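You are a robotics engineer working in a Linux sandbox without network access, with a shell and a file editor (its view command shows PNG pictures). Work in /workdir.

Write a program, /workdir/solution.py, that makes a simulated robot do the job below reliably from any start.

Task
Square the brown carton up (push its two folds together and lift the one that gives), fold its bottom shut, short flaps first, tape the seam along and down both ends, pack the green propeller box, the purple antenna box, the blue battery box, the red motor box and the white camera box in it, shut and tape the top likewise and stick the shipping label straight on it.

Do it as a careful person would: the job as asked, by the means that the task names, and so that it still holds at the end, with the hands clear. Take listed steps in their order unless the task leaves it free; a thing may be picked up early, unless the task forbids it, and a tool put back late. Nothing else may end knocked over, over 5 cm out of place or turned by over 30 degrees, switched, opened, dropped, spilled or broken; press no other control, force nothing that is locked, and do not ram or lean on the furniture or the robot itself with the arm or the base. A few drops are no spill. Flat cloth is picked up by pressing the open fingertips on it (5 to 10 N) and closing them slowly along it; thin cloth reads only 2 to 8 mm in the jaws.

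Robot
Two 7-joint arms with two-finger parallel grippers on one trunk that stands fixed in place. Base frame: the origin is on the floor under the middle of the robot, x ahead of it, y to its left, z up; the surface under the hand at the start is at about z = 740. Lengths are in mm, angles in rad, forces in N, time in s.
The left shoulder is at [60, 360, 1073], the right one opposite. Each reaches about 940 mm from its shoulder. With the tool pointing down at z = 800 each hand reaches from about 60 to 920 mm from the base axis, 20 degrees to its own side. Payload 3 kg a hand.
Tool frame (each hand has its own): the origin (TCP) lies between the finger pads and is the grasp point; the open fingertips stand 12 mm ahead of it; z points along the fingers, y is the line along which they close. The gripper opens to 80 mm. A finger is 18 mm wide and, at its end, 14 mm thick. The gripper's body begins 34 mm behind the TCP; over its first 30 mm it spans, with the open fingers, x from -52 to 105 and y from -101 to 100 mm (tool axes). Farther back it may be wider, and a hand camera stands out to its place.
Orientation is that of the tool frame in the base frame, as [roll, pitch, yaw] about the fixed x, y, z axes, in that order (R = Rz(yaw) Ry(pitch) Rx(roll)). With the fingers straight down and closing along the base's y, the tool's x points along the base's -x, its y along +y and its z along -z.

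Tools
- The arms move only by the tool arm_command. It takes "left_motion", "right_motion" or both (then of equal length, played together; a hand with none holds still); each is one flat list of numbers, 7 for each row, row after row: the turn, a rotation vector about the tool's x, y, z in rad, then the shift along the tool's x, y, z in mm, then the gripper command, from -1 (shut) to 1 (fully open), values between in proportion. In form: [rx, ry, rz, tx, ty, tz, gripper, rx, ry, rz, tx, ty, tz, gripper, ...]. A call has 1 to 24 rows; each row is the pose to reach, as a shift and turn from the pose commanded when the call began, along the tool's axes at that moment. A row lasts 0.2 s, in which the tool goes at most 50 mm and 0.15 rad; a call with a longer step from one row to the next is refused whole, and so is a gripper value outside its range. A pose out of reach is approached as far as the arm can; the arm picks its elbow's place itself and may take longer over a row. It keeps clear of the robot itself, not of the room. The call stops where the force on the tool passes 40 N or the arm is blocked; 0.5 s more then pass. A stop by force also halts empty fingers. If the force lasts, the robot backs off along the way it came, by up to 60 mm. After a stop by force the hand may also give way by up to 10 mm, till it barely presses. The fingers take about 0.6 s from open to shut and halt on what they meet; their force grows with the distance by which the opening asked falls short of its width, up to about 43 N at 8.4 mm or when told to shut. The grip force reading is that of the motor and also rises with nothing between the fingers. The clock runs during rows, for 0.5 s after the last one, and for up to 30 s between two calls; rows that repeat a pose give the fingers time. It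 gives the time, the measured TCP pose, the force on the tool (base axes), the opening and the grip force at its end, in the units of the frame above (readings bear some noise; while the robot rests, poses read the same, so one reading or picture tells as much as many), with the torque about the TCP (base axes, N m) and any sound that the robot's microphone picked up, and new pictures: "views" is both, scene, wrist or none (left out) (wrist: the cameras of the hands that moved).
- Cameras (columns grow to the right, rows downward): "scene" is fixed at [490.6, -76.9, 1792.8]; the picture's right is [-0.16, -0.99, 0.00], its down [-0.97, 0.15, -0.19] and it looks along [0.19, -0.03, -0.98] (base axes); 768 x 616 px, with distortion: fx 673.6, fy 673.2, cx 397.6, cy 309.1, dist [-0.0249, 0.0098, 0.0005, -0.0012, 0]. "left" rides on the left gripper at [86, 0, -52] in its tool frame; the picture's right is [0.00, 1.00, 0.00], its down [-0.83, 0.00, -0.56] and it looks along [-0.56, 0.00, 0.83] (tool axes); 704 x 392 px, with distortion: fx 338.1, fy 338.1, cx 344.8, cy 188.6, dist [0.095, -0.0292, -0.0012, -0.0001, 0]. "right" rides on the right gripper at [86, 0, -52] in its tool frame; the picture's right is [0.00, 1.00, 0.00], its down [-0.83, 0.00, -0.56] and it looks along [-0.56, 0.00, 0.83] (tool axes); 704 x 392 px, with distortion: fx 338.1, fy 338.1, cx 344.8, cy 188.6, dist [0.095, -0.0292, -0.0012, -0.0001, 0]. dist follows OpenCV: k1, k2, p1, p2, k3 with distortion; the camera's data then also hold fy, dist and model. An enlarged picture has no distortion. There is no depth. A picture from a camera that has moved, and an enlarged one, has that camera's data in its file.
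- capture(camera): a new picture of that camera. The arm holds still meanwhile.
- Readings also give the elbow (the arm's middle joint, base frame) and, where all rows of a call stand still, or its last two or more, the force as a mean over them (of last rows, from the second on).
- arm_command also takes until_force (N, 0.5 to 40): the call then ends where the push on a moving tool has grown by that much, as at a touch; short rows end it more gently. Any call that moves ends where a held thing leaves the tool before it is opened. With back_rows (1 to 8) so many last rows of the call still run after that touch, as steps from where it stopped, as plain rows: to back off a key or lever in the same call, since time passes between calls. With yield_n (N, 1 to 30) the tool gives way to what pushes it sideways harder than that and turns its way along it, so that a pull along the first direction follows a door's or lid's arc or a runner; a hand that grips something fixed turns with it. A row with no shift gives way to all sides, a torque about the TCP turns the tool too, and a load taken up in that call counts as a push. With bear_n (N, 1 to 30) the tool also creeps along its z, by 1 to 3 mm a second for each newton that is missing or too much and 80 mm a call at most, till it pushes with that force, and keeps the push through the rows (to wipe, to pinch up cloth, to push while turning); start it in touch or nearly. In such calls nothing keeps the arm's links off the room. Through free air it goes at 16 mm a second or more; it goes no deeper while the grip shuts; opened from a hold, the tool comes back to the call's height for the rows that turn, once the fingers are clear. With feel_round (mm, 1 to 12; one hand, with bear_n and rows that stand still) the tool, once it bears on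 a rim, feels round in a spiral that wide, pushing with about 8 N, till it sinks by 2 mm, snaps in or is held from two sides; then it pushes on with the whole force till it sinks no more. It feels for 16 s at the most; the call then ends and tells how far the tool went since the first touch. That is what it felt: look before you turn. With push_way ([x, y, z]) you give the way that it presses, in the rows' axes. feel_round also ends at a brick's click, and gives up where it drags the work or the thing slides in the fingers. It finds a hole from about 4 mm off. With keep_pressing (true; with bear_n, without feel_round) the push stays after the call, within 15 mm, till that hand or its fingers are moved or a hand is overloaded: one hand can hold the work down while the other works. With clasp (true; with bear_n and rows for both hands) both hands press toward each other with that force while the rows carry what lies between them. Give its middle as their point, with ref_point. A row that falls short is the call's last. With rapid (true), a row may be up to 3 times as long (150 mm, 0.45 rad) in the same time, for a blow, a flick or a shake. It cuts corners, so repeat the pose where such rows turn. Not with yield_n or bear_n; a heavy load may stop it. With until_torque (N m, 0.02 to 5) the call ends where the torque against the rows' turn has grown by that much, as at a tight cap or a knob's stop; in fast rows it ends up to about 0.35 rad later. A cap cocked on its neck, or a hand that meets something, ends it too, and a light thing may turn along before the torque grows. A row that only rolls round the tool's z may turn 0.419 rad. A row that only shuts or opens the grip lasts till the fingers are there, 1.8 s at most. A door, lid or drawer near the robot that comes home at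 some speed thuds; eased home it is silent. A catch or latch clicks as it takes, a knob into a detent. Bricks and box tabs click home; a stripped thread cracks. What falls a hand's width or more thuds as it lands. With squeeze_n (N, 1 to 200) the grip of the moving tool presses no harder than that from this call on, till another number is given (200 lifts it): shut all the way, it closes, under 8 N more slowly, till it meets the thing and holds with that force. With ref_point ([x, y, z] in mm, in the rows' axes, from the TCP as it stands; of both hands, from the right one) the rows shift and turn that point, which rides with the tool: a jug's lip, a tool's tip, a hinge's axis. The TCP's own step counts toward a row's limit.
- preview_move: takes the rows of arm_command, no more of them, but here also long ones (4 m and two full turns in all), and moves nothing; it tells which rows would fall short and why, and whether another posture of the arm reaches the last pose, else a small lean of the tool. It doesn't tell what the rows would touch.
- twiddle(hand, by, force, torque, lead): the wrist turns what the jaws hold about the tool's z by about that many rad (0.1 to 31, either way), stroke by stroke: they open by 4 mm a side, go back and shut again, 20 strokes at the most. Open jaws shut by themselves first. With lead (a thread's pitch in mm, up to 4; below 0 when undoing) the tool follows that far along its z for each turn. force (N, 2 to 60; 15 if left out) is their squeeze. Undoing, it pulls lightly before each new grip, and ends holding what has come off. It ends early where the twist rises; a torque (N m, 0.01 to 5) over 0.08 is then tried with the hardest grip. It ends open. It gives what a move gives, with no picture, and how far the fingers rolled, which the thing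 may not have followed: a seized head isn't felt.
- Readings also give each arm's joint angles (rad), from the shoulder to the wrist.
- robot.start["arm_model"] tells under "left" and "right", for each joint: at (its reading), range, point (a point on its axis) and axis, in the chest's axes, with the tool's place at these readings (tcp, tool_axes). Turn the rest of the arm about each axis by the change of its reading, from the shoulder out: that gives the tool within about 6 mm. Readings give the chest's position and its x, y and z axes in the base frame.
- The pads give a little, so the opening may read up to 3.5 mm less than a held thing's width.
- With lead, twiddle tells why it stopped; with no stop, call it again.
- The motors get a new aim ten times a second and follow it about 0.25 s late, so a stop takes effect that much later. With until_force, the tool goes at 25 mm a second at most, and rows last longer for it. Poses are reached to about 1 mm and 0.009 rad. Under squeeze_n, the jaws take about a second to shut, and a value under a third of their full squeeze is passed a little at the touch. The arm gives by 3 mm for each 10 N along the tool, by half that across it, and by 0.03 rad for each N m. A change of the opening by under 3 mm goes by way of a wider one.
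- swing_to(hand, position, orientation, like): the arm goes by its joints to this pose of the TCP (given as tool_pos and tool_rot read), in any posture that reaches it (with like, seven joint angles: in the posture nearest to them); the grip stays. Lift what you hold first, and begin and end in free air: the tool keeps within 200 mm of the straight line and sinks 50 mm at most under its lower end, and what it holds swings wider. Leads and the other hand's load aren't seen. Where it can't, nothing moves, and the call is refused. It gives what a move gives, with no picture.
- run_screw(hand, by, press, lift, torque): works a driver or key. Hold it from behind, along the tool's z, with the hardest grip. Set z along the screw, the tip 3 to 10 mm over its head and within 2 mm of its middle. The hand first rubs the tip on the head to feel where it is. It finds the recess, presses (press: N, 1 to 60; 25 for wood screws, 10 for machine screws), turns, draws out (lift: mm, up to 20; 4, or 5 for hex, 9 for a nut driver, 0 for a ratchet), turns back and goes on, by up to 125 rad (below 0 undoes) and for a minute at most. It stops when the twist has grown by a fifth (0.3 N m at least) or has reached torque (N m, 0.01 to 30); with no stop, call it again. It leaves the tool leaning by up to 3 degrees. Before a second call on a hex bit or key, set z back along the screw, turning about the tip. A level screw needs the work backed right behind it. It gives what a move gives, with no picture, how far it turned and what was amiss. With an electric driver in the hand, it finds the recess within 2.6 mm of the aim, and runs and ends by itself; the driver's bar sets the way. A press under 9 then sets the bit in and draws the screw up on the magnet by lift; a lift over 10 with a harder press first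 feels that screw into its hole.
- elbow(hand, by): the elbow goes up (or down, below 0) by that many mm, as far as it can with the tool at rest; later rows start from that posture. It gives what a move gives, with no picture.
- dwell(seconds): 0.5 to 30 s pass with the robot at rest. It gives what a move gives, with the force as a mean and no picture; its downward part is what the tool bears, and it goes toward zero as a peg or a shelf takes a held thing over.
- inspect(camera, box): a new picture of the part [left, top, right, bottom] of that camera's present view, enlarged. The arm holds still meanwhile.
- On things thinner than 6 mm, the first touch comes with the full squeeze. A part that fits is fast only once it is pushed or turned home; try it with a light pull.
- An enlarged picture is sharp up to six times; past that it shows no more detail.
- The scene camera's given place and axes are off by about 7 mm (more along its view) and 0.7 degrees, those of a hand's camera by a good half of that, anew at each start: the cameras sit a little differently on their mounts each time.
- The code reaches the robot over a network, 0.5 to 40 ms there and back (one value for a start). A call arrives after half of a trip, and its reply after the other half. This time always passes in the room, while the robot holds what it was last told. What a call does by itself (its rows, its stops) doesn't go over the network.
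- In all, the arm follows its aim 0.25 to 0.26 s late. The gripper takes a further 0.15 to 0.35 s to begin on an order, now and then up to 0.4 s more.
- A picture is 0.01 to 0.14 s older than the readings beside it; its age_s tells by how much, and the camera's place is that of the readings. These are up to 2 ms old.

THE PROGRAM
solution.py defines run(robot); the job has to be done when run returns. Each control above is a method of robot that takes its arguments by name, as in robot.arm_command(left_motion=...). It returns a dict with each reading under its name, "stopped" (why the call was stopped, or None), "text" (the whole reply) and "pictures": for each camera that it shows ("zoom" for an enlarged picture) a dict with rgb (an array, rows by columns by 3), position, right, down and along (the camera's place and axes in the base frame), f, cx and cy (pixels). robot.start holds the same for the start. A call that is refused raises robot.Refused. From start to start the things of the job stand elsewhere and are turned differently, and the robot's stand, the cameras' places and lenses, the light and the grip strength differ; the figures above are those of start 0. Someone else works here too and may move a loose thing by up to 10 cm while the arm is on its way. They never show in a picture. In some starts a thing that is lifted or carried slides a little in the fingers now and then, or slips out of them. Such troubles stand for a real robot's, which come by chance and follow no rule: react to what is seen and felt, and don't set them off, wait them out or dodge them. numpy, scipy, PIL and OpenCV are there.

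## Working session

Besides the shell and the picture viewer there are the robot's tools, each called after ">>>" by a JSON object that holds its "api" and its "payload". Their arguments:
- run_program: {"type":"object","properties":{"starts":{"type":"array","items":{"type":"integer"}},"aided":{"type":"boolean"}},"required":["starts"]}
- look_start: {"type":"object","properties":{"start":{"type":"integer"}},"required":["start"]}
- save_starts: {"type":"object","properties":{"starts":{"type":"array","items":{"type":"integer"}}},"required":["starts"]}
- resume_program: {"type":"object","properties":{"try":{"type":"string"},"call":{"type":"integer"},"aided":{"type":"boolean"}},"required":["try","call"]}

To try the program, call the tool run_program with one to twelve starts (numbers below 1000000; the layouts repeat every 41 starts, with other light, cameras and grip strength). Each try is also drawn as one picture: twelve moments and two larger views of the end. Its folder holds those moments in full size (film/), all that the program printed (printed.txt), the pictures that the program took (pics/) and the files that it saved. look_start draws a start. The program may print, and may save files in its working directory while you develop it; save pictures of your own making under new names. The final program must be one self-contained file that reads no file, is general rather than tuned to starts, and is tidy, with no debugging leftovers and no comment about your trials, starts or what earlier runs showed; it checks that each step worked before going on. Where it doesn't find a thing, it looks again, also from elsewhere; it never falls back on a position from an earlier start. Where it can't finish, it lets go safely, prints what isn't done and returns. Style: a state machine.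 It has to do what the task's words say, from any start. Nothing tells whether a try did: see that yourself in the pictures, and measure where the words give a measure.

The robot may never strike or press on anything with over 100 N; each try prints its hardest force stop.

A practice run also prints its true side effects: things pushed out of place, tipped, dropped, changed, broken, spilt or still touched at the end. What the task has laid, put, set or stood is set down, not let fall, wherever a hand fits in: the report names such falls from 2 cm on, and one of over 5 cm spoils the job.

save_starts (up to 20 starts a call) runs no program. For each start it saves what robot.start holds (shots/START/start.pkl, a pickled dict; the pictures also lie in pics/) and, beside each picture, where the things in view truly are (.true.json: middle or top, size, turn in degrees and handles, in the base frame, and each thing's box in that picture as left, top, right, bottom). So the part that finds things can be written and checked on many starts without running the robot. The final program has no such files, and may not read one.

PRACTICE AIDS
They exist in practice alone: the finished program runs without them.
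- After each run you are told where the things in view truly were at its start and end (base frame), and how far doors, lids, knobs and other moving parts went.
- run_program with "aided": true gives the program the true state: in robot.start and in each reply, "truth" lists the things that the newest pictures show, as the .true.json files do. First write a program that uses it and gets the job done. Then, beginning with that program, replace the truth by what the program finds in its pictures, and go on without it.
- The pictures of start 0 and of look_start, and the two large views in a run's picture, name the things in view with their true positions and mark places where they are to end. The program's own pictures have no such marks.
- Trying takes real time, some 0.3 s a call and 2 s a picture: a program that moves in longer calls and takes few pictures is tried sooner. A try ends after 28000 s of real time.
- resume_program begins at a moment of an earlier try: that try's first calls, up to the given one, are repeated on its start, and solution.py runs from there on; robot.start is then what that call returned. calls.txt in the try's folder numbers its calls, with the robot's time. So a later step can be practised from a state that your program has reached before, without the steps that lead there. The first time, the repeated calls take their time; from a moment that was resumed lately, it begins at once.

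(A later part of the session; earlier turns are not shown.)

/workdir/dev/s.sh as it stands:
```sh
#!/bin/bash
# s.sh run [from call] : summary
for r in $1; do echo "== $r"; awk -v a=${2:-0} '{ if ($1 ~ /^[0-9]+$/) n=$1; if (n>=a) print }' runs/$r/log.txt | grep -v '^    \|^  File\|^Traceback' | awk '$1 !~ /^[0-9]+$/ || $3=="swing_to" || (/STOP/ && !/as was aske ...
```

>>> {"api": "run_program", "payload": {"starts": [3,17,6,13,21,32,36,25], "aided": true}}

```text
start 3: the program ran to its end; ended at 997 s after 520 calls; force stops 1, the hardest at 40 N; side effects: green propeller box was let fall 2 cm into its place; purple antenna box was let fall 2 cm into its place; picture: runs/054_start3/film.png
truly, at the start (base frame, mm): brown carton middle [554.0, -208.0, 742.0], turned -163.0 degrees; green propeller box middle [689.0, -13.0, 752.0], turned -123.0 degrees; brown carton inside top [541.0, -166.0, 818.0], turned -163.0 degrees; purple antenna box middle [620.0, 94.0, 753.0], turned -82.0 degrees; blue battery box middle [452.0, -12.0, 756.0], turned 142.0 degrees; red motor box middle [441.0, 89.0, 757.0], turned 71.0 degrees; white camera box middle [520.0, 91.0, 756.0], turned 57.0 degrees; shipping label middle [804.0, 6.0, 815.0], turned -77.0 degrees; folded orange t-shirt middle [635.0, 303.0, 792.0], turned -90.0 degrees; folded orange t-shirt middle [635.0, 298.0, 771.0], turned -89.0 degrees; folded orange t-shirt middle [635.0, 303.0, 750.0], turned -91.0 degrees; brown carton back wall middle [411.0, -252.0, 751.0], turned to 178.0 degrees (shut 90.0, open 0.0); brown carton back bottom flap middle [385.0, -167.0, 751.0], turned to 0.0 degrees (shut 90.0, open 0.0); brown carton back top flap middle [437.0, -337.0, 751.0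], turned to 0.0 degrees (shut 90.0, open 0.0); brown carton left wall middle [583.0, -200.0, 748.0], turned to 2.0 degrees (shut 90.0, open 0.0); brown carton front bottom flap middle [528.0, -123.0, 742.0], turned to 0.0 degrees (shut 90.0, open 0.0)
truly, at the end (base frame, mm): brown carton middle [432.0, -160.0, 792.0], turned 28.0 degrees; shipping label middle [436.0, -68.0, 1052.0], turned -90.0 degrees; brown carton back top flap middle [492.0, -259.0, 843.0], turned to 90.2 degrees (shut 90.0, open 0.0); brown carton front top flap middle [450.0, -194.0, 843.0], turned to 90.2 degrees (shut 90.0, open 0.0); brown carton right top flap middle [532.0, -196.0, 839.0], turned to 89.9 degrees (shut 90.0, open 0.0); brown carton left top flap middle [410.0, -258.0, 839.0], turned to 89.9 degrees (shut 90.0, open 0.0); brown carton back wall middle [510.0, -293.0, 792.0], turned to 92.6 degrees (shut 90.0, open 0.0); brown carton right wall middle [565.0, -176.0, 792.0], turned to 87.4 degrees (shut 90.0, open 0.0); brown carton left wall middle [377.0, -277.0, 792.0], turned to 87.4 degrees (shut 90.0, open 0.0); red tape gun middle [582.0, -495.0, 769.0], turned -2.0 degrees
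truly, parts that move: brown carton back wall turns from 90 (shut) to 0 (open) degrees: 178 at the start, 78.3 to 178 on the way, 92.6 at the end; brown carton back bottom flap turns from 90 (shut) to 0 (open) degrees: 0 at the start, -0.4 to 90.4 on the way, 90 at the end; brown carton back top flap turns from 90 (shut) to 0 (open) degrees: 0 at the start, -98.9 to 90.3 on the way, 90.2 at the end; brown carton left wall turns from 90 (shut) to 0 (open) degrees: 2 at the start, 2 to 101.7 on the way, 87.4 at the end; brown carton front bottom flap turns from 90 (shut) to 0 (open) degrees: 0 at the start, 0 to 90.4 on the way, 90 at the end; brown carton left top flap turns from 90 (shut) to 0 (open) degrees: 0 at the start, 0 to 90 on the way, 89.9 at the end; brown carton front top flap turns from 90 (shut) to 0 (open) degrees: 0 at the start, -89.7 to 90.3 on the way, 90.2 at the end; brown carton right top flap turns from 90 (shut) to 0 (open) degrees: -0 at the start, -0 to 91.8 on the way, 89.9 at the end
pack: stopped in row 7 (left hand): the force on the tool passed its limit at 40 N (the readings are from after the stop); the commanded pose is now the measured one
rub: the label is not on the carton
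rub: the label is not on the carton
dev stop: rub the label is not on the carton call 520
end t 997 calls 520

start 17: the program ran to its end; ended at 304 s after 172 calls; force stops 1, the hardest at 40 N; side effects: none; picture: runs/054_start17/film.png
truly, at the start (base frame, mm): brown carton middle [580.0, -109.0, 742.0], turned -110.0 degrees; green propeller box middle [504.0, 88.0, 752.0], turned -18.0 degrees; brown carton inside top [538.0, -93.0, 818.0], turned -110.0 degrees; purple antenna box middle [589.0, 206.0, 753.0], turned -1.0 degrees; blue battery box middle [767.0, 91.0, 756.0], turned -18.0 degrees; red motor box middle [648.0, 109.0, 757.0], turned -122.0 degrees; white camera box middle [525.0, 191.0, 756.0], turned 155.0 degrees; shipping label middle [841.0, 127.0, 815.0], turned -92.0 degrees; brown carton front top flap middle [664.0, -139.0, 742.0], turned to 0.0 degrees (shut 90.0, open 0.0); brown carton left top flap middle [670.0, -110.0, 748.0], turned to 0.0 degrees (shut 90.0, open 0.0); brown carton back top flap middle [612.0, -280.0, 751.0], turned to 0.0 degrees (shut 90.0, open 0.0); folded orange t-shirt middle [685.0, 403.0, 792.0], turned -90.0 degrees; brown carton left wall middle [591.0, -80.0, 748.0], turned to 2.0 degrees (shut 90.0, open 0.0); brown carton back wall middle [528.0, -249.0, 751.0], turned to 178.0 degrees (shut 90.0, open 0.0); folded orange t-shirt middle [685.0, 398.0, 771.0], turned -89.0 degrees; folded orange t-shirt middle [685.0, 404.0, 750.0], turned -91.0 degrees
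truly, at the end (base frame, mm): brown carton middle [471.0, -118.0, 866.0], turned -154.0 degrees; green propeller box middle [412.0, 88.0, 752.0], turned 0.0 degrees; purple antenna box middle [589.0, 206.0, 753.0], turned -1.0 degrees; blue battery box middle [767.0, 91.0, 756.0], turned -18.0 degrees; red motor box middle [648.0, 109.0, 757.0], turned -122.0 degrees; white camera box middle [525.0, 191.0, 756.0], turned 155.0 degrees; shipping label middle [841.0, 127.0, 815.0], turned -92.0 degrees; brown carton right bottom flap middle [441.0, -220.0, 911.0], turned to 93.6 degrees (shut 90.0, open 0.0); brown carton back bottom flap middle [519.0, -231.0, 940.0], turned to 53.3 degrees (shut 90.0, open 0.0); brown carton front bottom flap middle [484.0, -145.0, 940.0], turned to 53.3 degrees (shut 90.0, open 0.0); brown carton right wall middle [406.0, -235.0, 866.0], turned to 87.4 degrees (shut 90.0, open 0.0); brown carton left bottom flap middle [563.0, -156.0, 911.0], turned to 92.7 degrees (shut 90.0, open 0.0); brown carton back wall middle [533.0, -258.0, 866.0], turned to 92.6 degrees (shut 90.0, open 0.0); brown carton right top flap middle [406.0, -235.0, 782.0], turned to -0.0 degrees (shut 90.0, open 0.0); brown carton left wall middle [598.0, -141.0, 866.0], turned to 87.4 degrees (shut 90.0, open 0.0); brown carton back top flap middle [532.0, -258.0, 778.0], turned to 1.4 degrees (shut 90.0, open 0.0)
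truly, parts that move: brown carton front top flap turns from 90 (shut) to 0 (open) degrees: 0 at the start, -3.3 to 0.6 on the way, -0.5 at the end; brown carton left top flap turns from 90 (shut) to 0 (open) degrees: 0 at the start, 0 to 0 on the way, 0 at the end; brown carton back top flap turns from 90 (shut) to 0 (open) degrees: 0 at the start, 0 to 5 on the way, 1.4 at the end; brown carton left wall turns from 90 (shut) to 0 (open) degrees: 2 at the start, 2 to 104.9 on the way, 87.4 at the end; brown carton back wall turns from 90 (shut) to 0 (open) degrees: 178 at the start, 75.1 to 178 on the way, 92.6 at the end; brown carton right wall turns from 90 (shut) to 0 (open) degrees: 2 at the start, 2 to 104.9 on the way, 87.4 at the end; brown carton right top flap turns from 90 (shut) to 0 (open) degrees: -0 at the start, -0 to -0 on the way, -0 at the end; brown carton back bottom flap turns from 90 (shut) to 0 (open) degrees: 0 at the start, -0.3 to 90.4 on the way, 53.3 at the end
square: stopped in row 6 (left hand): the force on the tool passed its limit at 40 N (the readings are from after the stop); the commanded pose is now the measured one
tape: stopped in row 13 (right hand): the held thing left the tool; the commanded pose is now the measured one
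take_gun: the gun thing is not to be seen
while letting go: the left hand fell 91 mm short
dev stop: fold_longs the left hand fell 91 mm short call 172
end t 304 calls 172

start 6: the program ran to its end; ended at 370 s after 201 calls; force stops 2, the hardest at 46 N; side effects: order right is still touched; order front bottom is still touched; order gun is still touched; order props was dropped, not set down; picture: runs/054_start6/film.png
truly, at the start (base frame, mm): green propeller box middle [786.0, -232.0, 752.0], turned 6.0 degrees; brown carton inside top [598.0, -229.0, 818.0], turned 176.0 degrees; purple antenna box middle [767.0, 82.0, 753.0], turned 96.0 degrees; blue battery box middle [721.0, -19.0, 756.0], turned -106.0 degrees; red motor box middle [544.0, -91.0, 757.0], turned 87.0 degrees; white camera box middle [615.0, 46.0, 756.0], turned -76.0 degrees; shipping label middle [854.0, -23.0, 815.0], turned -91.0 degrees; brown carton back wall middle [446.0, -264.0, 751.0], turned to 178.0 degrees (shut 90.0, open 0.0); folded orange t-shirt middle [735.0, 253.0, 792.0], turned -90.0 degrees; brown carton back bottom flap middle [452.0, -175.0, 751.0], turned to 0.0 degrees (shut 90.0, open 0.0); folded orange t-shirt middle [735.0, 248.0, 771.0], turned -89.0 degrees; brown carton back top flap middle [440.0, -352.0, 751.0], turned to 0.0 degrees (shut 90.0, open 0.0); folded orange t-shirt middle [735.0, 254.0, 750.0], turned -91.0 degrees; brown carton left wall middle [625.0, -275.0, 748.0], turned to 2.0 degrees (shut 90.0, open 0.0); brown carton front bottom flap middle [601.0, -185.0, 742.0], turned to 0.0 degrees (shut 90.0, open 0.0); brown carton front top flap middle [589.0, -362.0, 742.0], turned to 0.0 degrees (shut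 90.0, open 0.0)
truly, at the end (base frame, mm): brown carton middle [212.0, -195.0, 808.0], turned -133.0 degrees; green propeller box middle [482.0, 200.0, 752.0], turned -66.0 degrees; brown carton inside top [228.0, -253.0, 874.0], turned -133.0 degrees; purple antenna box middle [767.0, 82.0, 753.0], turned 96.0 degrees; blue battery box middle [721.0, -19.0, 756.0], turned -106.0 degrees; red motor box middle [479.0, 143.0, 757.0], turned 90.0 degrees; white camera box middle [615.0, 46.0, 756.0], turned -76.0 degrees; shipping label middle [854.0, -23.0, 815.0], turned -91.0 degrees; red tape gun middle [499.0, -185.0, 1038.0], turned 44.0 degrees; brown carton left top flap middle [366.0, -185.0, 813.0], turned to 0.0 degrees (shut 90.0, open 0.0); brown carton left wall middle [317.0, -185.0, 882.0], turned to 87.4 degrees (shut 90.0, open 0.0); brown carton left bottom flap middle [267.0, -209.0, 902.0], turned to 92.7 degrees (shut 90.0, open 0.0); brown carton back top flap middle [342.0, -315.0, 791.0], turned to 0.3 degrees (shut 90.0, open 0.0); brown carton back wall middle [291.0, -315.0, 864.0], turned to 92.6 degrees (shut 90.0, open 0.0); brown carton front top flap middle [264.0, -196.0, 736.0], turned to 0.6 degrees (shut 90.0, open 0.0); brown carton back bottom flap middle [232.0, -292.0, 912.0], turned to 53.0 degrees (shut 90.0, open 0.0)
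truly, parts that move: brown carton back wall turns from 90 (shut) to 0 (open) degrees: 178 at the start, 75 to 178 on the way, 92.6 at the end; brown carton back bottom flap turns from 90 (shut) to 0 (open) degrees: 0 at the start, -0.8 to 90.4 on the way, 53 at the end; brown carton back top flap turns from 90 (shut) to 0 (open) degrees: 0 at the start, -1.1 to 1.1 on the way, 0.3 at the end; brown carton left wall turns from 90 (shut) to 0 (open) degrees: 2 at the start, 2 to 105 on the way, 87.4 at the end; brown carton front bottom flap turns from 90 (shut) to 0 (open) degrees: 0 at the start, 0 to 90.4 on the way, 90.4 at the end; brown carton front top flap turns from 90 (shut) to 0 (open) degrees: 0 at the start, 0 to 1.9 on the way, 0.6 at the end; brown carton left bottom flap turns from 90 (shut) to 0 (open) degrees: 0 at the start, 0 to 172 on the way, 92.7 at the end; brown carton left top flap turns from 90 (shut) to 0 (open) degrees: 0 at the start, 0 to 0 on the way, 0 at the end
clear: stopped in row 16 (right hand): the force on the tool passed its limit at 40 N (the readings are from after the stop) (hand on the other arm); the commanded pose is now the measured one
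while letting go: the right hand fell 160 mm short
while letting go: the right hand fell 64 mm short
clear: it found no way there; nothing moved
while letting go: the right hand fell 35 mm short
while letting go: the right hand fell 28 mm short
while letting go: the right hand fell 28 mm short
clear: stopped in row 6 (right hand): the force on the tool passed its limit at 46 N (the readings are from after the stop) (hand on the other arm); the commanded pose is now the measured one
while letting go: the right hand fell 166 mm short
dev stop: tape the roller does not meet the carton call 200
end t 370 calls 200

start 13: the program ran to its end; ended at 997 s after 518 calls; force stops 1, the hardest at 40 N; side effects: order label is still touched; green propeller box was let fall 2 cm into its place; purple antenna box was let fall 2 cm into its place; picture: runs/054_start13/film.png
truly, at the start (base frame, mm): brown carton middle [712.0, -145.0, 742.0], turned -67.0 degrees; green propeller box middle [745.0, 116.0, 752.0], turned -95.0 degrees; brown carton inside top [671.0, -162.0, 818.0], turned -67.0 degrees; purple antenna box middle [771.0, 205.0, 753.0], turned 68.0 degrees; blue battery box middle [780.0, 41.0, 756.0], turned -103.0 degrees; red motor box middle [603.0, 18.0, 757.0], turned 117.0 degrees; white camera box middle [597.0, 192.0, 756.0], turned 72.0 degrees; shipping label middle [915.0, 174.0, 815.0], turned -82.0 degrees; brown carton left bottom flap middle [622.0, -150.0, 748.0], turned to 0.0 degrees (shut 90.0, open 0.0); brown carton front bottom flap middle [630.0, -179.0, 742.0], turned to 0.0 degrees (shut 90.0, open 0.0); brown carton back bottom flap middle [688.0, -318.0, 751.0], turned to 0.0 degrees (shut 90.0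, open 0.0); brown carton left wall middle [700.0, -117.0, 748.0], turned to 2.0 degrees (shut 90.0, open 0.0); brown carton back wall middle [770.0, -283.0, 751.0], turned to 178.0 degrees (shut 90.0, open 0.0); folded orange t-shirt middle [785.0, 403.0, 792.0], turned -90.0 degrees; folded orange t-shirt middle [785.0, 398.0, 771.0], turned -89.0 degrees; brown carton left top flap middle [778.0, -84.0, 748.0], turned to 0.0 degrees (shut 90.0, open 0.0)
truly, at the end (base frame, mm): brown carton middle [497.0, -123.0, 792.0], turned 24.0 degrees; shipping label middle [920.0, 175.0, 825.0], turned -81.0 degrees; label feeder middle [948.0, 178.0, 777.0], turned -82.0 degrees; folded orange t-shirt middle [785.0, 398.0, 771.0], turned -89.0 degrees; folded orange t-shirt middle [785.0, 403.0, 792.0], turned -90.0 degrees; carton leaflet middle [1033.0, -156.0, 873.0], turned -88.0 degrees; brown carton right wall middle [629.0, -147.0, 792.0], turned to 87.4 degrees (shut 90.0, open 0.0); brown carton right top flap middle [595.0, -164.0, 839.0], turned to 90.0 degrees (shut 90.0, open 0.0); brown carton back top flap middle [550.0, -225.0, 843.0], turned to 90.2 degrees (shut 90.0, open 0.0)
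truly, parts that move: brown carton left bottom flap turns from 90 (shut) to 0 (open) degrees: 0 at the start, 0 to 172 on the way, 89.7 at the end; brown carton front bottom flap turns from 90 (shut) to 0 (open) degrees: 0 at the start, 0 to 90.4 on the way, 90 at the end; brown carton back bottom flap turns from 90 (shut) to 0 (open) degrees: 0 at the start, -0.1 to 90.4 on the way, 90 at the end; brown carton left wall turns from 90 (shut) to 0 (open) degrees: 2 at the start, 2 to 103.4 on the way, 87.4 at the end; brown carton back wall turns from 90 (shut) to 0 (open) degrees: 178 at the start, 76.6 to 178 on the way, 92.6 at the end; brown carton left top flap turns from 90 (shut) to 0 (open) degrees: 0 at the start, 0 to 91.4 on the way, 90 at the end; brown carton right bottom flap turns from 90 (shut) to 0 (open) degrees: -0 at the start, -0 to 172 on the way, 89.7 at the end; brown carton front top flap turns from 90 (shut) to 0 (open) degrees: 0 at the start, -88.6 to 90.3 on the way, 90.3 at the end
pack: the fingers shut to 0 mm instead of 36 mm
pack: stopped in row 9 (left hand): the held thing left the tool; the commanded pose is now the measured one
pack: stopped in row 3 (left hand): the held thing left the tool; the commanded pose is now the measured one
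dev stop: peel stopped in row 1 (left hand): the force on the tool passed its limit at 40 N (the readings are from after the stop); the commanded pose is now the measured one call 518
end t 997 calls 518

start 21: the program ran to its end; ended at 1017 s after 545 calls; force stops 1, the hardest at 40 N; side effects: none; picture: runs/054_start21/film.png
truly, at the start (base frame, mm): brown carton middle [638.0, -160.0, 742.0], turned -90.0 degrees; green propeller box middle [617.0, 77.0, 752.0], turned 122.0 degrees; brown carton inside top [593.0, -160.0, 818.0], turned -90.0 degrees; purple antenna box middle [625.0, 169.0, 753.0], turned 80.0 degrees; blue battery box middle [382.0, 27.0, 756.0], turned -137.0 degrees; red motor box middle [518.0, 18.0, 757.0], turned -85.0 degrees; white camera box middle [620.0, -10.0, 756.0], turned -17.0 degrees; shipping label middle [775.0, 52.0, 815.0], turned -67.0 degrees; brown carton back wall middle [639.0, -310.0, 751.0], turned to 178.0 degrees (shut 90.0, open 0.0); brown carton back bottom flap middle [550.0, -310.0, 751.0], turned to 0.0 degrees (shut 90.0, open 0.0); brown carton back top flap middle [728.0, -309.0, 751.0], turned to 0.0 degrees (shut 90.0, open 0.0); folded orange t-shirt middle [635.0, 353.0, 792.0], turned -90.0 degrees; brown carton front bottom flap middle [549.0, -160.0, 742.0], turned to 0.0 degrees (shut 90.0, open 0.0); brown carton left wall middle [638.0, -130.0, 748.0], turned to 2.0 degrees (shut 90.0, open 0.0); red tape gun middle [625.0, -505.0, 769.0], turned 19.0 degrees; brown carton left bottom flap middle [553.0, -130.0, 748.0], turned to 0.0 degrees (shut 90.0, open 0.0)
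truly, at the end (base frame, mm): brown carton middle [311.0, -204.0, 792.0], turned 21.0 degrees; shipping label middle [775.0, 52.0, 815.0], turned -67.0 degrees; brown carton right top flap middle [406.0, -251.0, 839.0], turned to 89.7 degrees (shut 90.0, open 0.0); brown carton right wall middle [441.0, -236.0, 792.0], turned to 87.5 degrees (shut 90.0, open 0.0); brown carton back top flap middle [358.0, -309.0, 843.0], turned to 90.0 degrees (shut 90.0, open 0.0); brown carton back wall middle [372.0, -345.0, 792.0], turned to 92.5 degrees (shut 90.0, open 0.0); brown carton front top flap middle [325.0, -240.0, 843.0], turned to 90.0 degrees (shut 90.0, open 0.0); brown carton left top flap middle [277.0, -298.0, 839.0], turned to 89.7 degrees (shut 90.0, open 0.0); red tape gun middle [634.0, -496.0, 769.0], turned 19.0 degrees; carton leaflet middle [913.0, -243.0, 873.0], turned -88.0 degrees
truly, parts that move: brown carton back wall turns from 90 (shut) to 0 (open) degrees: 178 at the start, 74.3 to 178 on the way, 92.5 at the end; brown carton back bottom flap turns from 90 (shut) to 0 (open) degrees: 0 at the start, -0.2 to 90.4 on the way, 90 at the end; brown carton back top flap turns from 90 (shut) to 0 (open) degrees: 0 at the start, -89.4 to 90.3 on the way, 90 at the end; brown carton front bottom flap turns from 90 (shut) to 0 (open) degrees: 0 at the start, 0 to 90.4 on the way, 90 at the end; brown carton left wall turns from 90 (shut) to 0 (open) degrees: 2 at the start, 2 to 105.7 on the way, 87.5 at the end; brown carton left bottom flap turns from 90 (shut) to 0 (open) degrees: 0 at the start, 0 to 172 on the way, 89.7 at the end; brown carton right bottom flap turns from 90 (shut) to 0 (open) degrees: -0 at the start, -0 to 172 on the way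, 89.7 at the end; brown carton right wall turns from 90 (shut) to 0 (open) degrees: 2 at the start, 2 to 105.7 on the way, 87.5 at the end
pack: stopped in row 7 (left hand): the force on the tool passed its limit at 40 N (the readings are from after the stop); the commanded pose is now the measured one
pack: it found no way there; nothing moved
tape: the roller does not meet the carton
dev stop: fold_longs the left hand fell 47 mm short call 544
end t 1017 calls 544

start 32: the program ran to its end; ended at 724 s after 372 calls; force stops 0; side effects: none; picture: runs/054_start32/film.png
truly, at the start (base frame, mm): brown carton middle [674.0, -224.0, 742.0], turned -90.0 degrees; green propeller box middle [746.0, 134.0, 752.0], turned -65.0 degrees; brown carton inside top [630.0, -224.0, 818.0], turned -90.0 degrees; purple antenna box middle [889.0, -97.0, 753.0], turned 127.0 degrees; blue battery box middle [791.0, -4.0, 756.0], turned 56.0 degrees; red motor box middle [660.0, 40.0, 757.0], turned 112.0 degrees; white camera box middle [799.0, -88.0, 756.0], turned -174.0 degrees; shipping label middle [899.0, 79.0, 815.0], turned -71.0 degrees; brown carton back bottom flap middle [587.0, -374.0, 751.0], turned to 0.0 degrees (shut 90.0, open 0.0); brown carton front bottom flap middle [586.0, -224.0, 742.0], turned to 0.0 degrees (shut 90.0, open 0.0); brown carton left bottom flap middle [589.0, -194.0, 748.0], turned to 0.0 degrees (shut 90.0, open 0.0); folded orange t-shirt middle [785.0, 353.0, 792.0], turned -90.0 degrees; folded orange t-shirt middle [785.0, 348.0, 771.0], turned -89.0 degrees; brown carton back wall middle [675.0, -374.0, 751.0], turned to 178.0 degrees (shut 90.0, open 0.0); brown carton left wall middle [674.0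, -194.0, 748.0], turned to 2.0 degrees (shut 90.0, open 0.0); folded orange t-shirt middle [785.0, 354.0, 750.0], turned -91.0 degrees
truly, at the end (base frame, mm): brown carton middle [509.0, -65.0, 742.0], turned 25.0 degrees; green propeller box middle [746.0, 134.0, 752.0], turned -65.0 degrees; purple antenna box middle [783.0, 3.0, 753.0], turned 90.0 degrees; blue battery box middle [557.0, 232.0, 756.0], turned 134.0 degrees; red motor box middle [660.0, 40.0, 757.0], turned 112.0 degrees; white camera box middle [606.0, 126.0, 756.0], turned -180.0 degrees; shipping label middle [899.0, 79.0, 815.0], turned -71.0 degrees; brown carton back top flap middle [477.0, 18.0, 896.0], turned to -0.9 degrees (shut 90.0, open 0.0); brown carton right top flap middle [572.0, 59.0, 818.0], turned to -0.0 degrees (shut 90.0, open 0.0); folded orange t-shirt middle [785.0, 353.0, 792.0], turned -90.0 degrees; folded orange t-shirt middle [785.0, 348.0, 771.0], turned -89.0 degrees
truly, parts that move: brown carton back bottom flap turns from 90 (shut) to 0 (open) degrees: 0 at the start, -0.2 to 90.4 on the way, 45.3 at the end; brown carton front bottom flap turns from 90 (shut) to 0 (open) degrees: 0 at the start, 0 to 90.6 on the way, 51.7 at the end; brown carton left bottom flap turns from 90 (shut) to 0 (open) degrees: 0 at the start, 0 to 172 on the way, 90.5 at the end; brown carton back wall turns from 90 (shut) to 0 (open) degrees: 178 at the start, 74.8 to 178 on the way, 92.6 at the end; brown carton left wall turns from 90 (shut) to 0 (open) degrees: 2 at the start, 2 to 105.2 on the way, 87.4 at the end; brown carton right bottom flap turns from 90 (shut) to 0 (open) degrees: -0 at the start, -0 to 172 on the way, 89.4 at the end; brown carton right wall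 turns from 90 (shut) to 0 (open) degrees: 2 at the start, 2 to 105.2 on the way, 87.4 at the end; brown carton back top flap turns from 90 (shut) to 0 (open) degrees: 0 at the start, -1 to 6.4 on the way, -0.9 at the end
clear: the fingers found nothing to press on
The tape on the bottom may have a gap.
spread: the carton is not to be seen
Not done: pack the green box, pack the purple box, pack the blue box, pack the red box, pack the white box, shut the top, tape the top, stick the label
end t 724 calls 372

start 36: the program ran to its end; ended at 756 s after 390 calls; force stops 0; side effects: green propeller box was let fall 2 cm into its place; picture: runs/054_start36/film.png
truly, at the start (base frame, mm): brown carton middle [578.0, -248.0, 742.0], turned -100.0 degrees; green propeller box middle [650.0, -68.0, 752.0], turned 1.0 degrees; brown carton inside top [534.0, -240.0, 818.0], turned -100.0 degrees; purple antenna box middle [509.0, 56.0, 753.0], turned -69.0 degrees; blue battery box middle [776.0, 61.0, 756.0], turned -94.0 degrees; red motor box middle [495.0, -44.0, 757.0], turned -112.0 degrees; white camera box middle [571.0, -34.0, 756.0], turned 56.0 degrees; shipping label middle [755.0, -51.0, 815.0], turned -84.0 degrees; brown carton back bottom flap middle [466.0, -381.0, 751.0], turned to 0.0 degrees (shut 90.0, open 0.0); brown carton front bottom flap middle [491.0, -233.0, 742.0], turned to 0.0 degrees (shut 90.0, open 0.0); brown carton back wall middle [553.0, -396.0, 751.0], turned to 178.0 degrees (shut 90.0, open 0.0); brown carton left bottom flap middle [500.0, -204.0, 748.0], turned to 0.0 degrees (shut 90.0, open 0.0); brown carton left wall middle [583.0, -218.0, 748.0], turned to 2.0 degrees (shut 90.0, open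 0.0); brown carton back top flap middle [641.0, -411.0, 751.0], turned to 0.0 degrees (shut 90.0, open 0.0); folded orange t-shirt middle [635.0, 253.0, 792.0], turned -90.0 degrees; brown carton front top flap middle [666.0, -263.0, 742.0], turned to 0.0 degrees (shut 90.0, open 0.0)
truly, at the end (base frame, mm): brown carton middle [453.0, -160.0, 792.0], turned 25.0 degrees; green propeller box middle [502.0, -251.0, 759.0], turned -65.0 degrees; brown carton inside top [486.0, -230.0, 748.0], turned 25.0 degrees; purple antenna box middle [485.0, -201.0, 760.0], turned 115.0 degrees; blue battery box middle [487.0, -197.0, 789.0], turned -63.0 degrees; red motor box middle [522.0, -240.0, 788.0], turned 25.0 degrees; white camera box middle [477.0, -269.0, 787.0], turned 25.0 degrees; shipping label middle [755.0, -51.0, 815.0], turned -84.0 degrees; brown carton right top flap middle [585.0, -183.0, 877.0], turned to -0.0 degrees (shut 90.0, open 0.0); brown carton left top flap middle [392.0, -274.0, 877.0], turned to 0.0 degrees (shut 90.0, open 0.0); brown carton front top flap middle [438.0, -127.0, 854.0], turned to -72.5 degrees (shut 90.0, open 0.0); brown carton back top flap middle [539.0, -330.0, 855.0], turned to -72.4 degrees (shut 90.0, open 0.0); brown carton right wall middle [586.0, -184.0, 792.0], turned to 87.4 degrees (shut 90.0, open 0.0); brown carton back wall middle [524.0, -297.0, 792.0], turned to 92.6 degrees (shut 90.0, open 0.0); brown carton left wall middle [392.0, -274.0, 792.0], turned to 87.4 degrees (shut 90.0, open 0.0); brown carton right bottom flap middle [552.0, -201.0, 746.0], turned to 89.9 degrees (shut 90.0, open 0.0)
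truly, parts that move: brown carton back bottom flap turns from 90 (shut) to 0 (open) degrees: 0 at the start, 0 to 90.4 on the way, 90 at the end; brown carton front bottom flap turns from 90 (shut) to 0 (open) degrees: 0 at the start, 0 to 90.4 on the way, 90.3 at the end; brown carton back wall turns from 90 (shut) to 0 (open) degrees: 178 at the start, 78.9 to 178 on the way, 92.6 at the end; brown carton left bottom flap turns from 90 (shut) to 0 (open) degrees: 0 at the start, 0 to 172 on the way, 89.9 at the end; brown carton left wall turns from 90 (shut) to 0 (open) degrees: 2 at the start, 2 to 101.1 on the way, 87.4 at the end; brown carton back top flap turns from 90 (shut) to 0 (open) degrees: 0 at the start, -91.3 to 3.2 on the way, -72.4 at the end; brown carton front top flap turns from 90 (shut) to 0 (open) degrees: 0 at the start, -91 to 0.8 on the way, -72.5 at the end; brown carton right wall turns from 90 (shut) to 0 (open) degrees: 2 at the start, 2 to 101.1 on the way, 87.4 at the end
fold_longs: the left hand fell 42 mm short
fold_shorts: the left hand fell 179 mm short
fold_shorts: the left hand fell 179 mm short
dev stop: fold_shorts the left hand fell 181 mm short call 390
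end t 756 calls 390

start 25: the program ran to its end; ended at 625 s after 334 calls; force stops 1, the hardest at 40 N; side effects: order back top is still touched; order right top is still touched; green propeller box was let fall 2 cm into its place; picture: runs/054_start25/film.png
truly, at the start (base frame, mm): brown carton middle [521.0, -53.0, 742.0], turned 160.0 degrees; green propeller box middle [531.0, 246.0, 752.0], turned 179.0 degrees; brown carton inside top [536.0, -11.0, 818.0], turned 160.0 degrees; purple antenna box middle [724.0, 223.0, 753.0], turned 169.0 degrees; blue battery box middle [739.0, 62.0, 756.0], turned -18.0 degrees; red motor box middle [649.0, 125.0, 757.0], turned 49.0 degrees; white camera box middle [465.0, 178.0, 756.0], turned -42.0 degrees; shipping label middle [845.0, 167.0, 815.0], turned -100.0 degrees; brown carton left top flap middle [521.0, -143.0, 748.0], turned to 0.0 degrees (shut 90.0, open 0.0); red tape gun middle [620.0, -342.0, 769.0], turned 1.0 degrees; brown carton left wall middle [550.0, -63.0, 748.0], turned to 2.0 degrees (shut 90.0, open 0.0); brown carton front top flap middle [491.0, -137.0, 742.0], turned to 0.0 degrees (shut 90.0, open 0.0); folded orange t-shirt middle [685.0, 453.0, 792.0], turned -90.0 degrees; brown carton left bottom flap middle [578.0, 17.0, 748.0], turned to 0.0 degrees (shut 90.0, open 0.0); folded orange t-shirt middle [685.0, 448.0, 771.0], turned -89.0 degrees; brown carton front bottom flap middle [551.0, 31.0, 742.0], turned to 0.0 degrees (shut 90.0, open 0.0)
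truly, at the end (base frame, mm): brown carton middle [429.0, -16.0, 792.0], turned 40.0 degrees; brown carton inside top [479.0, -75.0, 748.0], turned 40.0 degrees; purple antenna box middle [465.0, -48.0, 760.0], turned 127.0 degrees; blue battery box middle [469.0, -41.0, 789.0], turned -53.0 degrees; red motor box middle [512.0, -77.0, 788.0], turned -140.0 degrees; white camera box middle [479.0, -107.0, 787.0], turned -140.0 degrees; shipping label middle [845.0, 167.0, 815.0], turned -100.0 degrees; brown carton right top flap middle [535.0, -29.0, 839.0], turned to 90.0 degrees (shut 90.0, open 0.0); brown carton front top flap middle [406.0, 11.0, 854.0], turned to -72.9 degrees (shut 90.0, open 0.0); brown carton back top flap middle [529.0, -123.0, 880.0], turned to 12.6 degrees (shut 90.0, open 0.0); brown carton left top flap middle [426.0, -118.0, 854.0], turned to 66.8 degrees (shut 90.0, open 0.0); brown carton right wall middle [563.0, -4.0, 792.0], turned to 87.4 degrees (shut 90.0, open 0.0); brown carton front bottom flap middle [454.0, -45.0, 742.0], turned to 90.1 degrees (shut 90.0, open 0.0); brown carton right bottom flap middle [535.0, -29.0, 746.0], turned to 89.8 degrees (shut 90.0, open 0.0); brown carton back wall middle [534.0, -129.0, 792.0], turned to 92.6 degrees (shut 90.0, open 0.0); brown carton back bottom flap middle [509.0, -100.0, 742.0], turned to 90.0 degrees (shut 90.0, open 0.0)
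truly, parts that move: brown carton left top flap turns from 90 (shut) to 0 (open) degrees: 0 at the start, 0 to 74.2 on the way, 66.8 at the end; brown carton left wall turns from 90 (shut) to 0 (open) degrees: 2 at the start, 2 to 102.1 on the way, 87.4 at the end; brown carton front top flap turns from 90 (shut) to 0 (open) degrees: 0 at the start, -88.8 to 0.6 on the way, -72.9 at the end; brown carton left bottom flap turns from 90 (shut) to 0 (open) degrees: 0 at the start, 0 to 172 on the way, 89.9 at the end; brown carton front bottom flap turns from 90 (shut) to 0 (open) degrees: 0 at the start, 0 to 90.5 on the way, 90.1 at the end; brown carton back bottom flap turns from 90 (shut) to 0 (open) degrees: 0 at the start, -0.1 to 90.5 on the way, 90 at the end; brown carton right bottom flap turns from 90 (shut) to 0 (open) degrees: -0 at the start, -0 to 172 on the way, 89.8 at the end; brown carton back wall turns from 90 (shut) to 0 (open) degrees: 178 at the start, 77.9 to 178 on the way, 92.6 at the end
square: stopped in row 20 (right hand): the force on the tool passed its limit at 40 N (the readings are from after the stop); the commanded pose is now the measured one
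pack: stopped in row 5 (left hand): the held thing left the tool; the commanded pose is now the measured one
fold_longs: the long flaps do not go down
dev stop: fold_longs the long flaps do not go down call 334
end t 625 calls 334
```

```bash
cd /workdir; bash dev/s.sh "054_start3" | grep -v '^tape_cover\|^area_in' | sed -E 's/ (bbf|bw|fbf|lbf|lw|rbf|rw)=[-0-9.]+//g; s/ cpu [0-9.]+//' | cut -c1-260; grep -h TEXT runs/054*/log.txt | sed -E 's/.*TEXT//; s/STOP.*//; s/[0-9.]+/N/g; s/(N, )+N/N/g' | cut -c1-230 | sort | uniq -c | sort -rn | head -24
```

```text
== 054_start3
@survey 0 t 0; FIT fla [482.9,-231.1,-73.1] ev 0.52 true y-163 t0
FIT fla [483.8,-230.2,-73] ev 0.54 true y-163 t0
PLAN edge 240.0 spot [490,-215,25] sq [460,-155,0] {'board': [810,-345,4],'shirts': [639,297,4]}
@clear 16 t 21; MOVE blue left True [454,-10.7,771] [330,110,45]
@clear 33 t 62; MOVE red left True [443.3,90.5,773] [405,185,45]
@clear 49 t 86; @slide 49 t 86; FIT fla [483.7,-229.4,-73.1] ev 0.52 true y-163 t0
FIT fla [463.1,-156.5,-1.1] ev 0.51 true y-163 t0
@slide 63 t 109; FIT fla [463.2,-156.4,-1.1] ev 0.51 true y-163 t0
@square 67 t 113; FIT fla [462.6,-155.3,-1.1] ev 0.50 true y-91 t0 mid[462,-157]
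@assess 80 t 143; 82 t149 swing_to assess:1797>locate_carton:1546>pictures_from:1512>travel:1509>travel:1230>swing:1253 | L [499.8,339.9,1160] F[-0.6,0.3,-1] o49.8
FIT lyi [463.5,-114.6,-1.4] [11,0,14,-2] sk-27 ev 0.49 true y-91 t0 mid[463,-116]
@stand 85 t 152; @assess 93 t 171; FIT inv [487.5,-217,113.5] [0,-4,0,-1] sk-0 ev 0.48 true y-66 t90 mid[486.5,-216]
@fold_shorts 97 t 175; FIT inv [489.8,-217.5,113.9] [94,92,0,0] sk1 ev 0.55 true y-66 t90 mid[488.5,-217.5]
@turn 106 t 199; FIT inv [496.2,-216,25.2] [95,94,0,-1] sk4 ev 0.56 true y-155 t90 mid[494.5,-215]
@turn 117 t 219; @fold_longs 117 t 219; @take_gun 132 t 251; @tape 140 t 264; @put_gun 173 t 327; @check_tape 178 t 338; FIT inv [498.9,-215.8,25.9] [90,90,90,90] sk4 ev 0.56 true y-154 t90 mid[498,-216] btf=3.4
@flip 183 t 347; @assess 193 t 368; FIT upr [491.4,-216,25.5] [0,-2,0,-3] sk-1 ev 0.48 true y25 t90 mid[491.5,-215]
@spread 197 t 371; 199 t379 swing_to spread:1981>travel:1509>travel:1230>swing:1253 | L [500.4,340,1160.2] F[0.3,-0.4,0] o80.1
207 t400 swing_to spread:1986>locate_carton:1546>pictures_from:1512>travel:1509>travel:1230>swing:1253 | L [500.4,339.8,1160.7] F[0.9,0.9,0.4] o40.0
FIT upr [491.4,-215.1,25.7] [-1,0,-48,-44] sk-2 ev 0.55 true y25 t90 mid[491.5,-214] btf=-49.3 ftf=-44.5
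@spread 210 t 405; FIT upr [491.2,-215.1,25.5] [0,0,-70,-72] sk-2 ev 0.56 true y25 t90 mid[491.5,-214.5] btf=-71.4 ftf=-72.6
@pack 220 t 425; FIT upr [490.1,-214.8,25.4] [1,-1,-71,-71] sk-2 ev 0.56 true y25 t90 mid[491.5,-214.5] btf=-71.4 ftf=-72.6
@pack 242 t 471; FIT upr [490,-214.5,25.5] [1,-1,-72,-71] sk-2 ev 0.56 true y25 t90 mid[491.5,-214.5] btf=-71.4 ftf=-72.6
MOVE purple left False [624.2,96.1,778] [597.4,69.2,8.7]
254 t493  pack:2006>rearrange:1641>press_and_slide:1624>bear:1185 | L [606.3,79,778.1] F[-0.5,0,0.5] o3.1 TEXT left joints allow a turn about the tool's z of: [3.142,-3.665] // stops so far: 1,the har
TROUBLE pack Trouble('stopped in row 7 (left hand): the force on the tool passed its limit at 40 N (the readings are from after the stop); the commanded pose is now the measured one')
@pack 260 t 502; FIT upr [490.1,-214.6,25.4] [1,-1,-72,-71] sk-2 ev 0.57 true y25 t90 mid[491.5,-214.5] btf=-71.4 ftf=-72.6
MOVE purple left False [621.9,96.8,778] [607.4,61.7,8.7]
@pack 274 t 529; FIT upr [490,-214.3,25.3] [1,-1,-72,-71] sk-2 ev 0.56 true y25 t90 mid[491.5,-214.5] btf=-71.4 ftf=-72.6
MOVE purple left True [616.9,80.7,765] [630,85,45]
@pack 297 t 569; FIT upr [489.8,-214.3,25.3] [1,-1,-72,-71] sk-2 ev 0.56 true y25 t90 mid[491.5,-214.5] btf=-71.4 ftf=-72.6
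@pack 318 t 610; FIT upr [490.1,-214.2,25.4] [1,-1,-72,-71] sk-2 ev 0.56 true y25 t90 mid[491.5,-214.5] btf=-71.4 ftf=-72.6
@pack 339 t 646; FIT upr [489.1,-214.1,24.7] [1,-1,-70,98] sk-3 ev 0.55 true y25 t90 mid[490,-213] btf=-71.2 ftf=-72.6
@pack 360 t 683; FIT upr [490.5,-216.2,24.2] [1,-1,-72,-70] sk-2 ev 0.55 true y24 t90 mid[491.5,-216] btf=-71.4 ftf=-72.5
@pack 381 t 718; FIT upr [490.7,-216.2,24] [1,0,-71,-71] sk-3 ev 0.57 true y24 t90 mid[491.5,-216] btf=-71.4 ftf=-72.5
@fold_shorts 386 t 726; 395 t749 swing_to fold_shorts:1824>locate_carton:1546>pictures_from:1512>travel:1509>travel:1230>swing:1253 | L [499.4,341,1159.4] F[-0.3,-0.2,-0.1] o80.1 TEXT stops so far: 1,the hardest at 40 N
396 t752 swing_to fold_shorts:1824>locate_carton:1546>pictures_from:1512>travel:1509>travel:1230>swing:1253 | R [499.8,-579.8,1159.4] F[1,0,0.3] o79.7 TEXT stops so far: 1,the hardest at 40 N
FIT upr [490.5,-217.4,24.5] [48,49,-72,-73] sk-2 ev 0.60 true y25 t90 mid[490,-217.5] btf=-71.3 ftf=-72.5 ltf=48 rtf=48.8
@fold_longs 399 t 756; @take_gun 425 t 820; @tape 433 t 833; @put_gun 462 t 892; @check_tape 467 t 902; FIT upr [474.3,-225.6,28] [90,90,90,90] sk-2 ev 0.54 true y28 t90 mid[473.5,-225] btf=90.2 ftf=90.3 ltf=90 rtf=90
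@peel 472 t 912; @stick 484 t 934; @rub 496 t 957; 499 t962 swing_to rub:2070>locate_carton:1546>pictures_from:1512>travel:1509>travel:1230>swing:1253 | L [500.6,340.4,1159.8] F[0.1,-0.1,-0.1] o79.7 TEXT stops so far: 1,the hardest at 40 N
500 t966 swing_to rub:2070>locate_carton:1546>pictures_from:1512>travel:1509>travel:1230>swing:1253 | R [499.9,-579.9,1159.5] F[-0.4,-0.3,0] o79.8 TEXT stops so far: 1,the hardest at 40 N
FIT upr [471,-226.8,28.5] [90,90,90,90] sk-1 ev 0.43 true y28 t90 mid[471,-226.5] btf=90.2 ftf=90.2 ltf=89.9 rtf=89.9
TROUBLE rub Trouble('the label is not on the carton')
@rub 509 t 983; FIT upr [471.7,-226.8,28.4] [90,90,90,90] sk-2 ev 0.42 true y28 t90 mid[471,-226.5] btf=90.2 ftf=90.2 ltf=89.9 rtf=89.9
TROUBLE rub Trouble('the label is not on the carton')
@rub 517 t 994; FIT upr [471.7,-226.8,28.4] [90,90,90,90] sk-2 ev 0.42 true y28 t90 mid[471,-226.5] btf=90.2 ftf=90.2 ltf=89.9 rtf=89.9
TROUBLE rub Trouble('the label is not on the carton')
<run_path>.Trouble: the label is not on the carton


    539  left joints allow a turn about the tool's z of: [N, -N]
    523  left joints allow a turn about the tool's z of: [N, -N] // right joints allow a turn about the tool's z of: [N, -N]
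    370  right joints allow a turn about the tool's z of: [N, -N]
    356  left joints allow a turn about the tool's z of: [N, -N] // stops so far: N, the hardest at N N
    221  left joints allow a turn about the tool's z of: [N, -N] // right joints allow a turn about the tool's z of: [N, -N] // stops so far: N, the hardest at N N
    215  right joints allow a turn about the tool's z of: [N, -N] // stops so far: N, the hardest at N N
     54  right joints allow a turn about the tool's z of: [N, -N] // heard: rip
     23  right joints allow a turn about the tool's z of: [N, -N] // heard: rip // stops so far: N, the hardest at N N
     23  left joints allow a turn about the tool's z of: [N, -N] 
     16  right joints allow a turn about the tool's z of: [N, -N] 
     14  stops so far: N, the hardest at N N
     14  right hand out of reach, approached as far as the arm can: row N
     13  left joints allow a turn about the tool's z of: [N, -N] // stops so far: N, the hardest at N N 
     11  right hand out of reach, approached as far as the arm can: row N (row N: the arm would meet the other arm; short by N mm and N rad) // right joints allow a turn about the tool's z of: [N, -N] // stops so far: N, the hardest at N 
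     10  left hand out of reach, approached as far as the arm can: row N (row N: the arm would meet the other arm; short by N mm and N rad) // left joints allow a turn about the tool's z of: [N, -N] // right joints allow a turn about the 
      8  right joints allow a turn about the tool's z of: [N, -N] // heard: rip, rip
      6  right joints allow a turn about the tool's z of: [N, -N] // stops so far: N, the hardest at N N 
      6  left hand out of reach, approached as far as the arm can: row N (row N: the arm would meet the other arm; short by N mm and N rad) // left joints allow a turn about the tool's z of: [N, -N] // stops so far: N, the hardest at N N
      5  right joints allow a turn about the tool's z of: [N, -N] // heard: snap
      3  right joints allow a turn about the tool's z of: [N, -N] // the right upper arm leant on something, up to N N
      3  right joints allow a turn about the tool's z of: [N, -N] // heard: rip, rip // stops so far: N, the hardest at N N
      3  left hand out of reach, approached as far as the arm can: row N // stops so far: N, the hardest at N N
      2  right joints allow a turn about the tool's z of: [N, -N] // heard: snap, rip // stops so far: N, the hardest at N N
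      2  right joints allow a turn about the tool's z of: [N, -N] // heard: snap // stops so far: N, the hardest at N N
```

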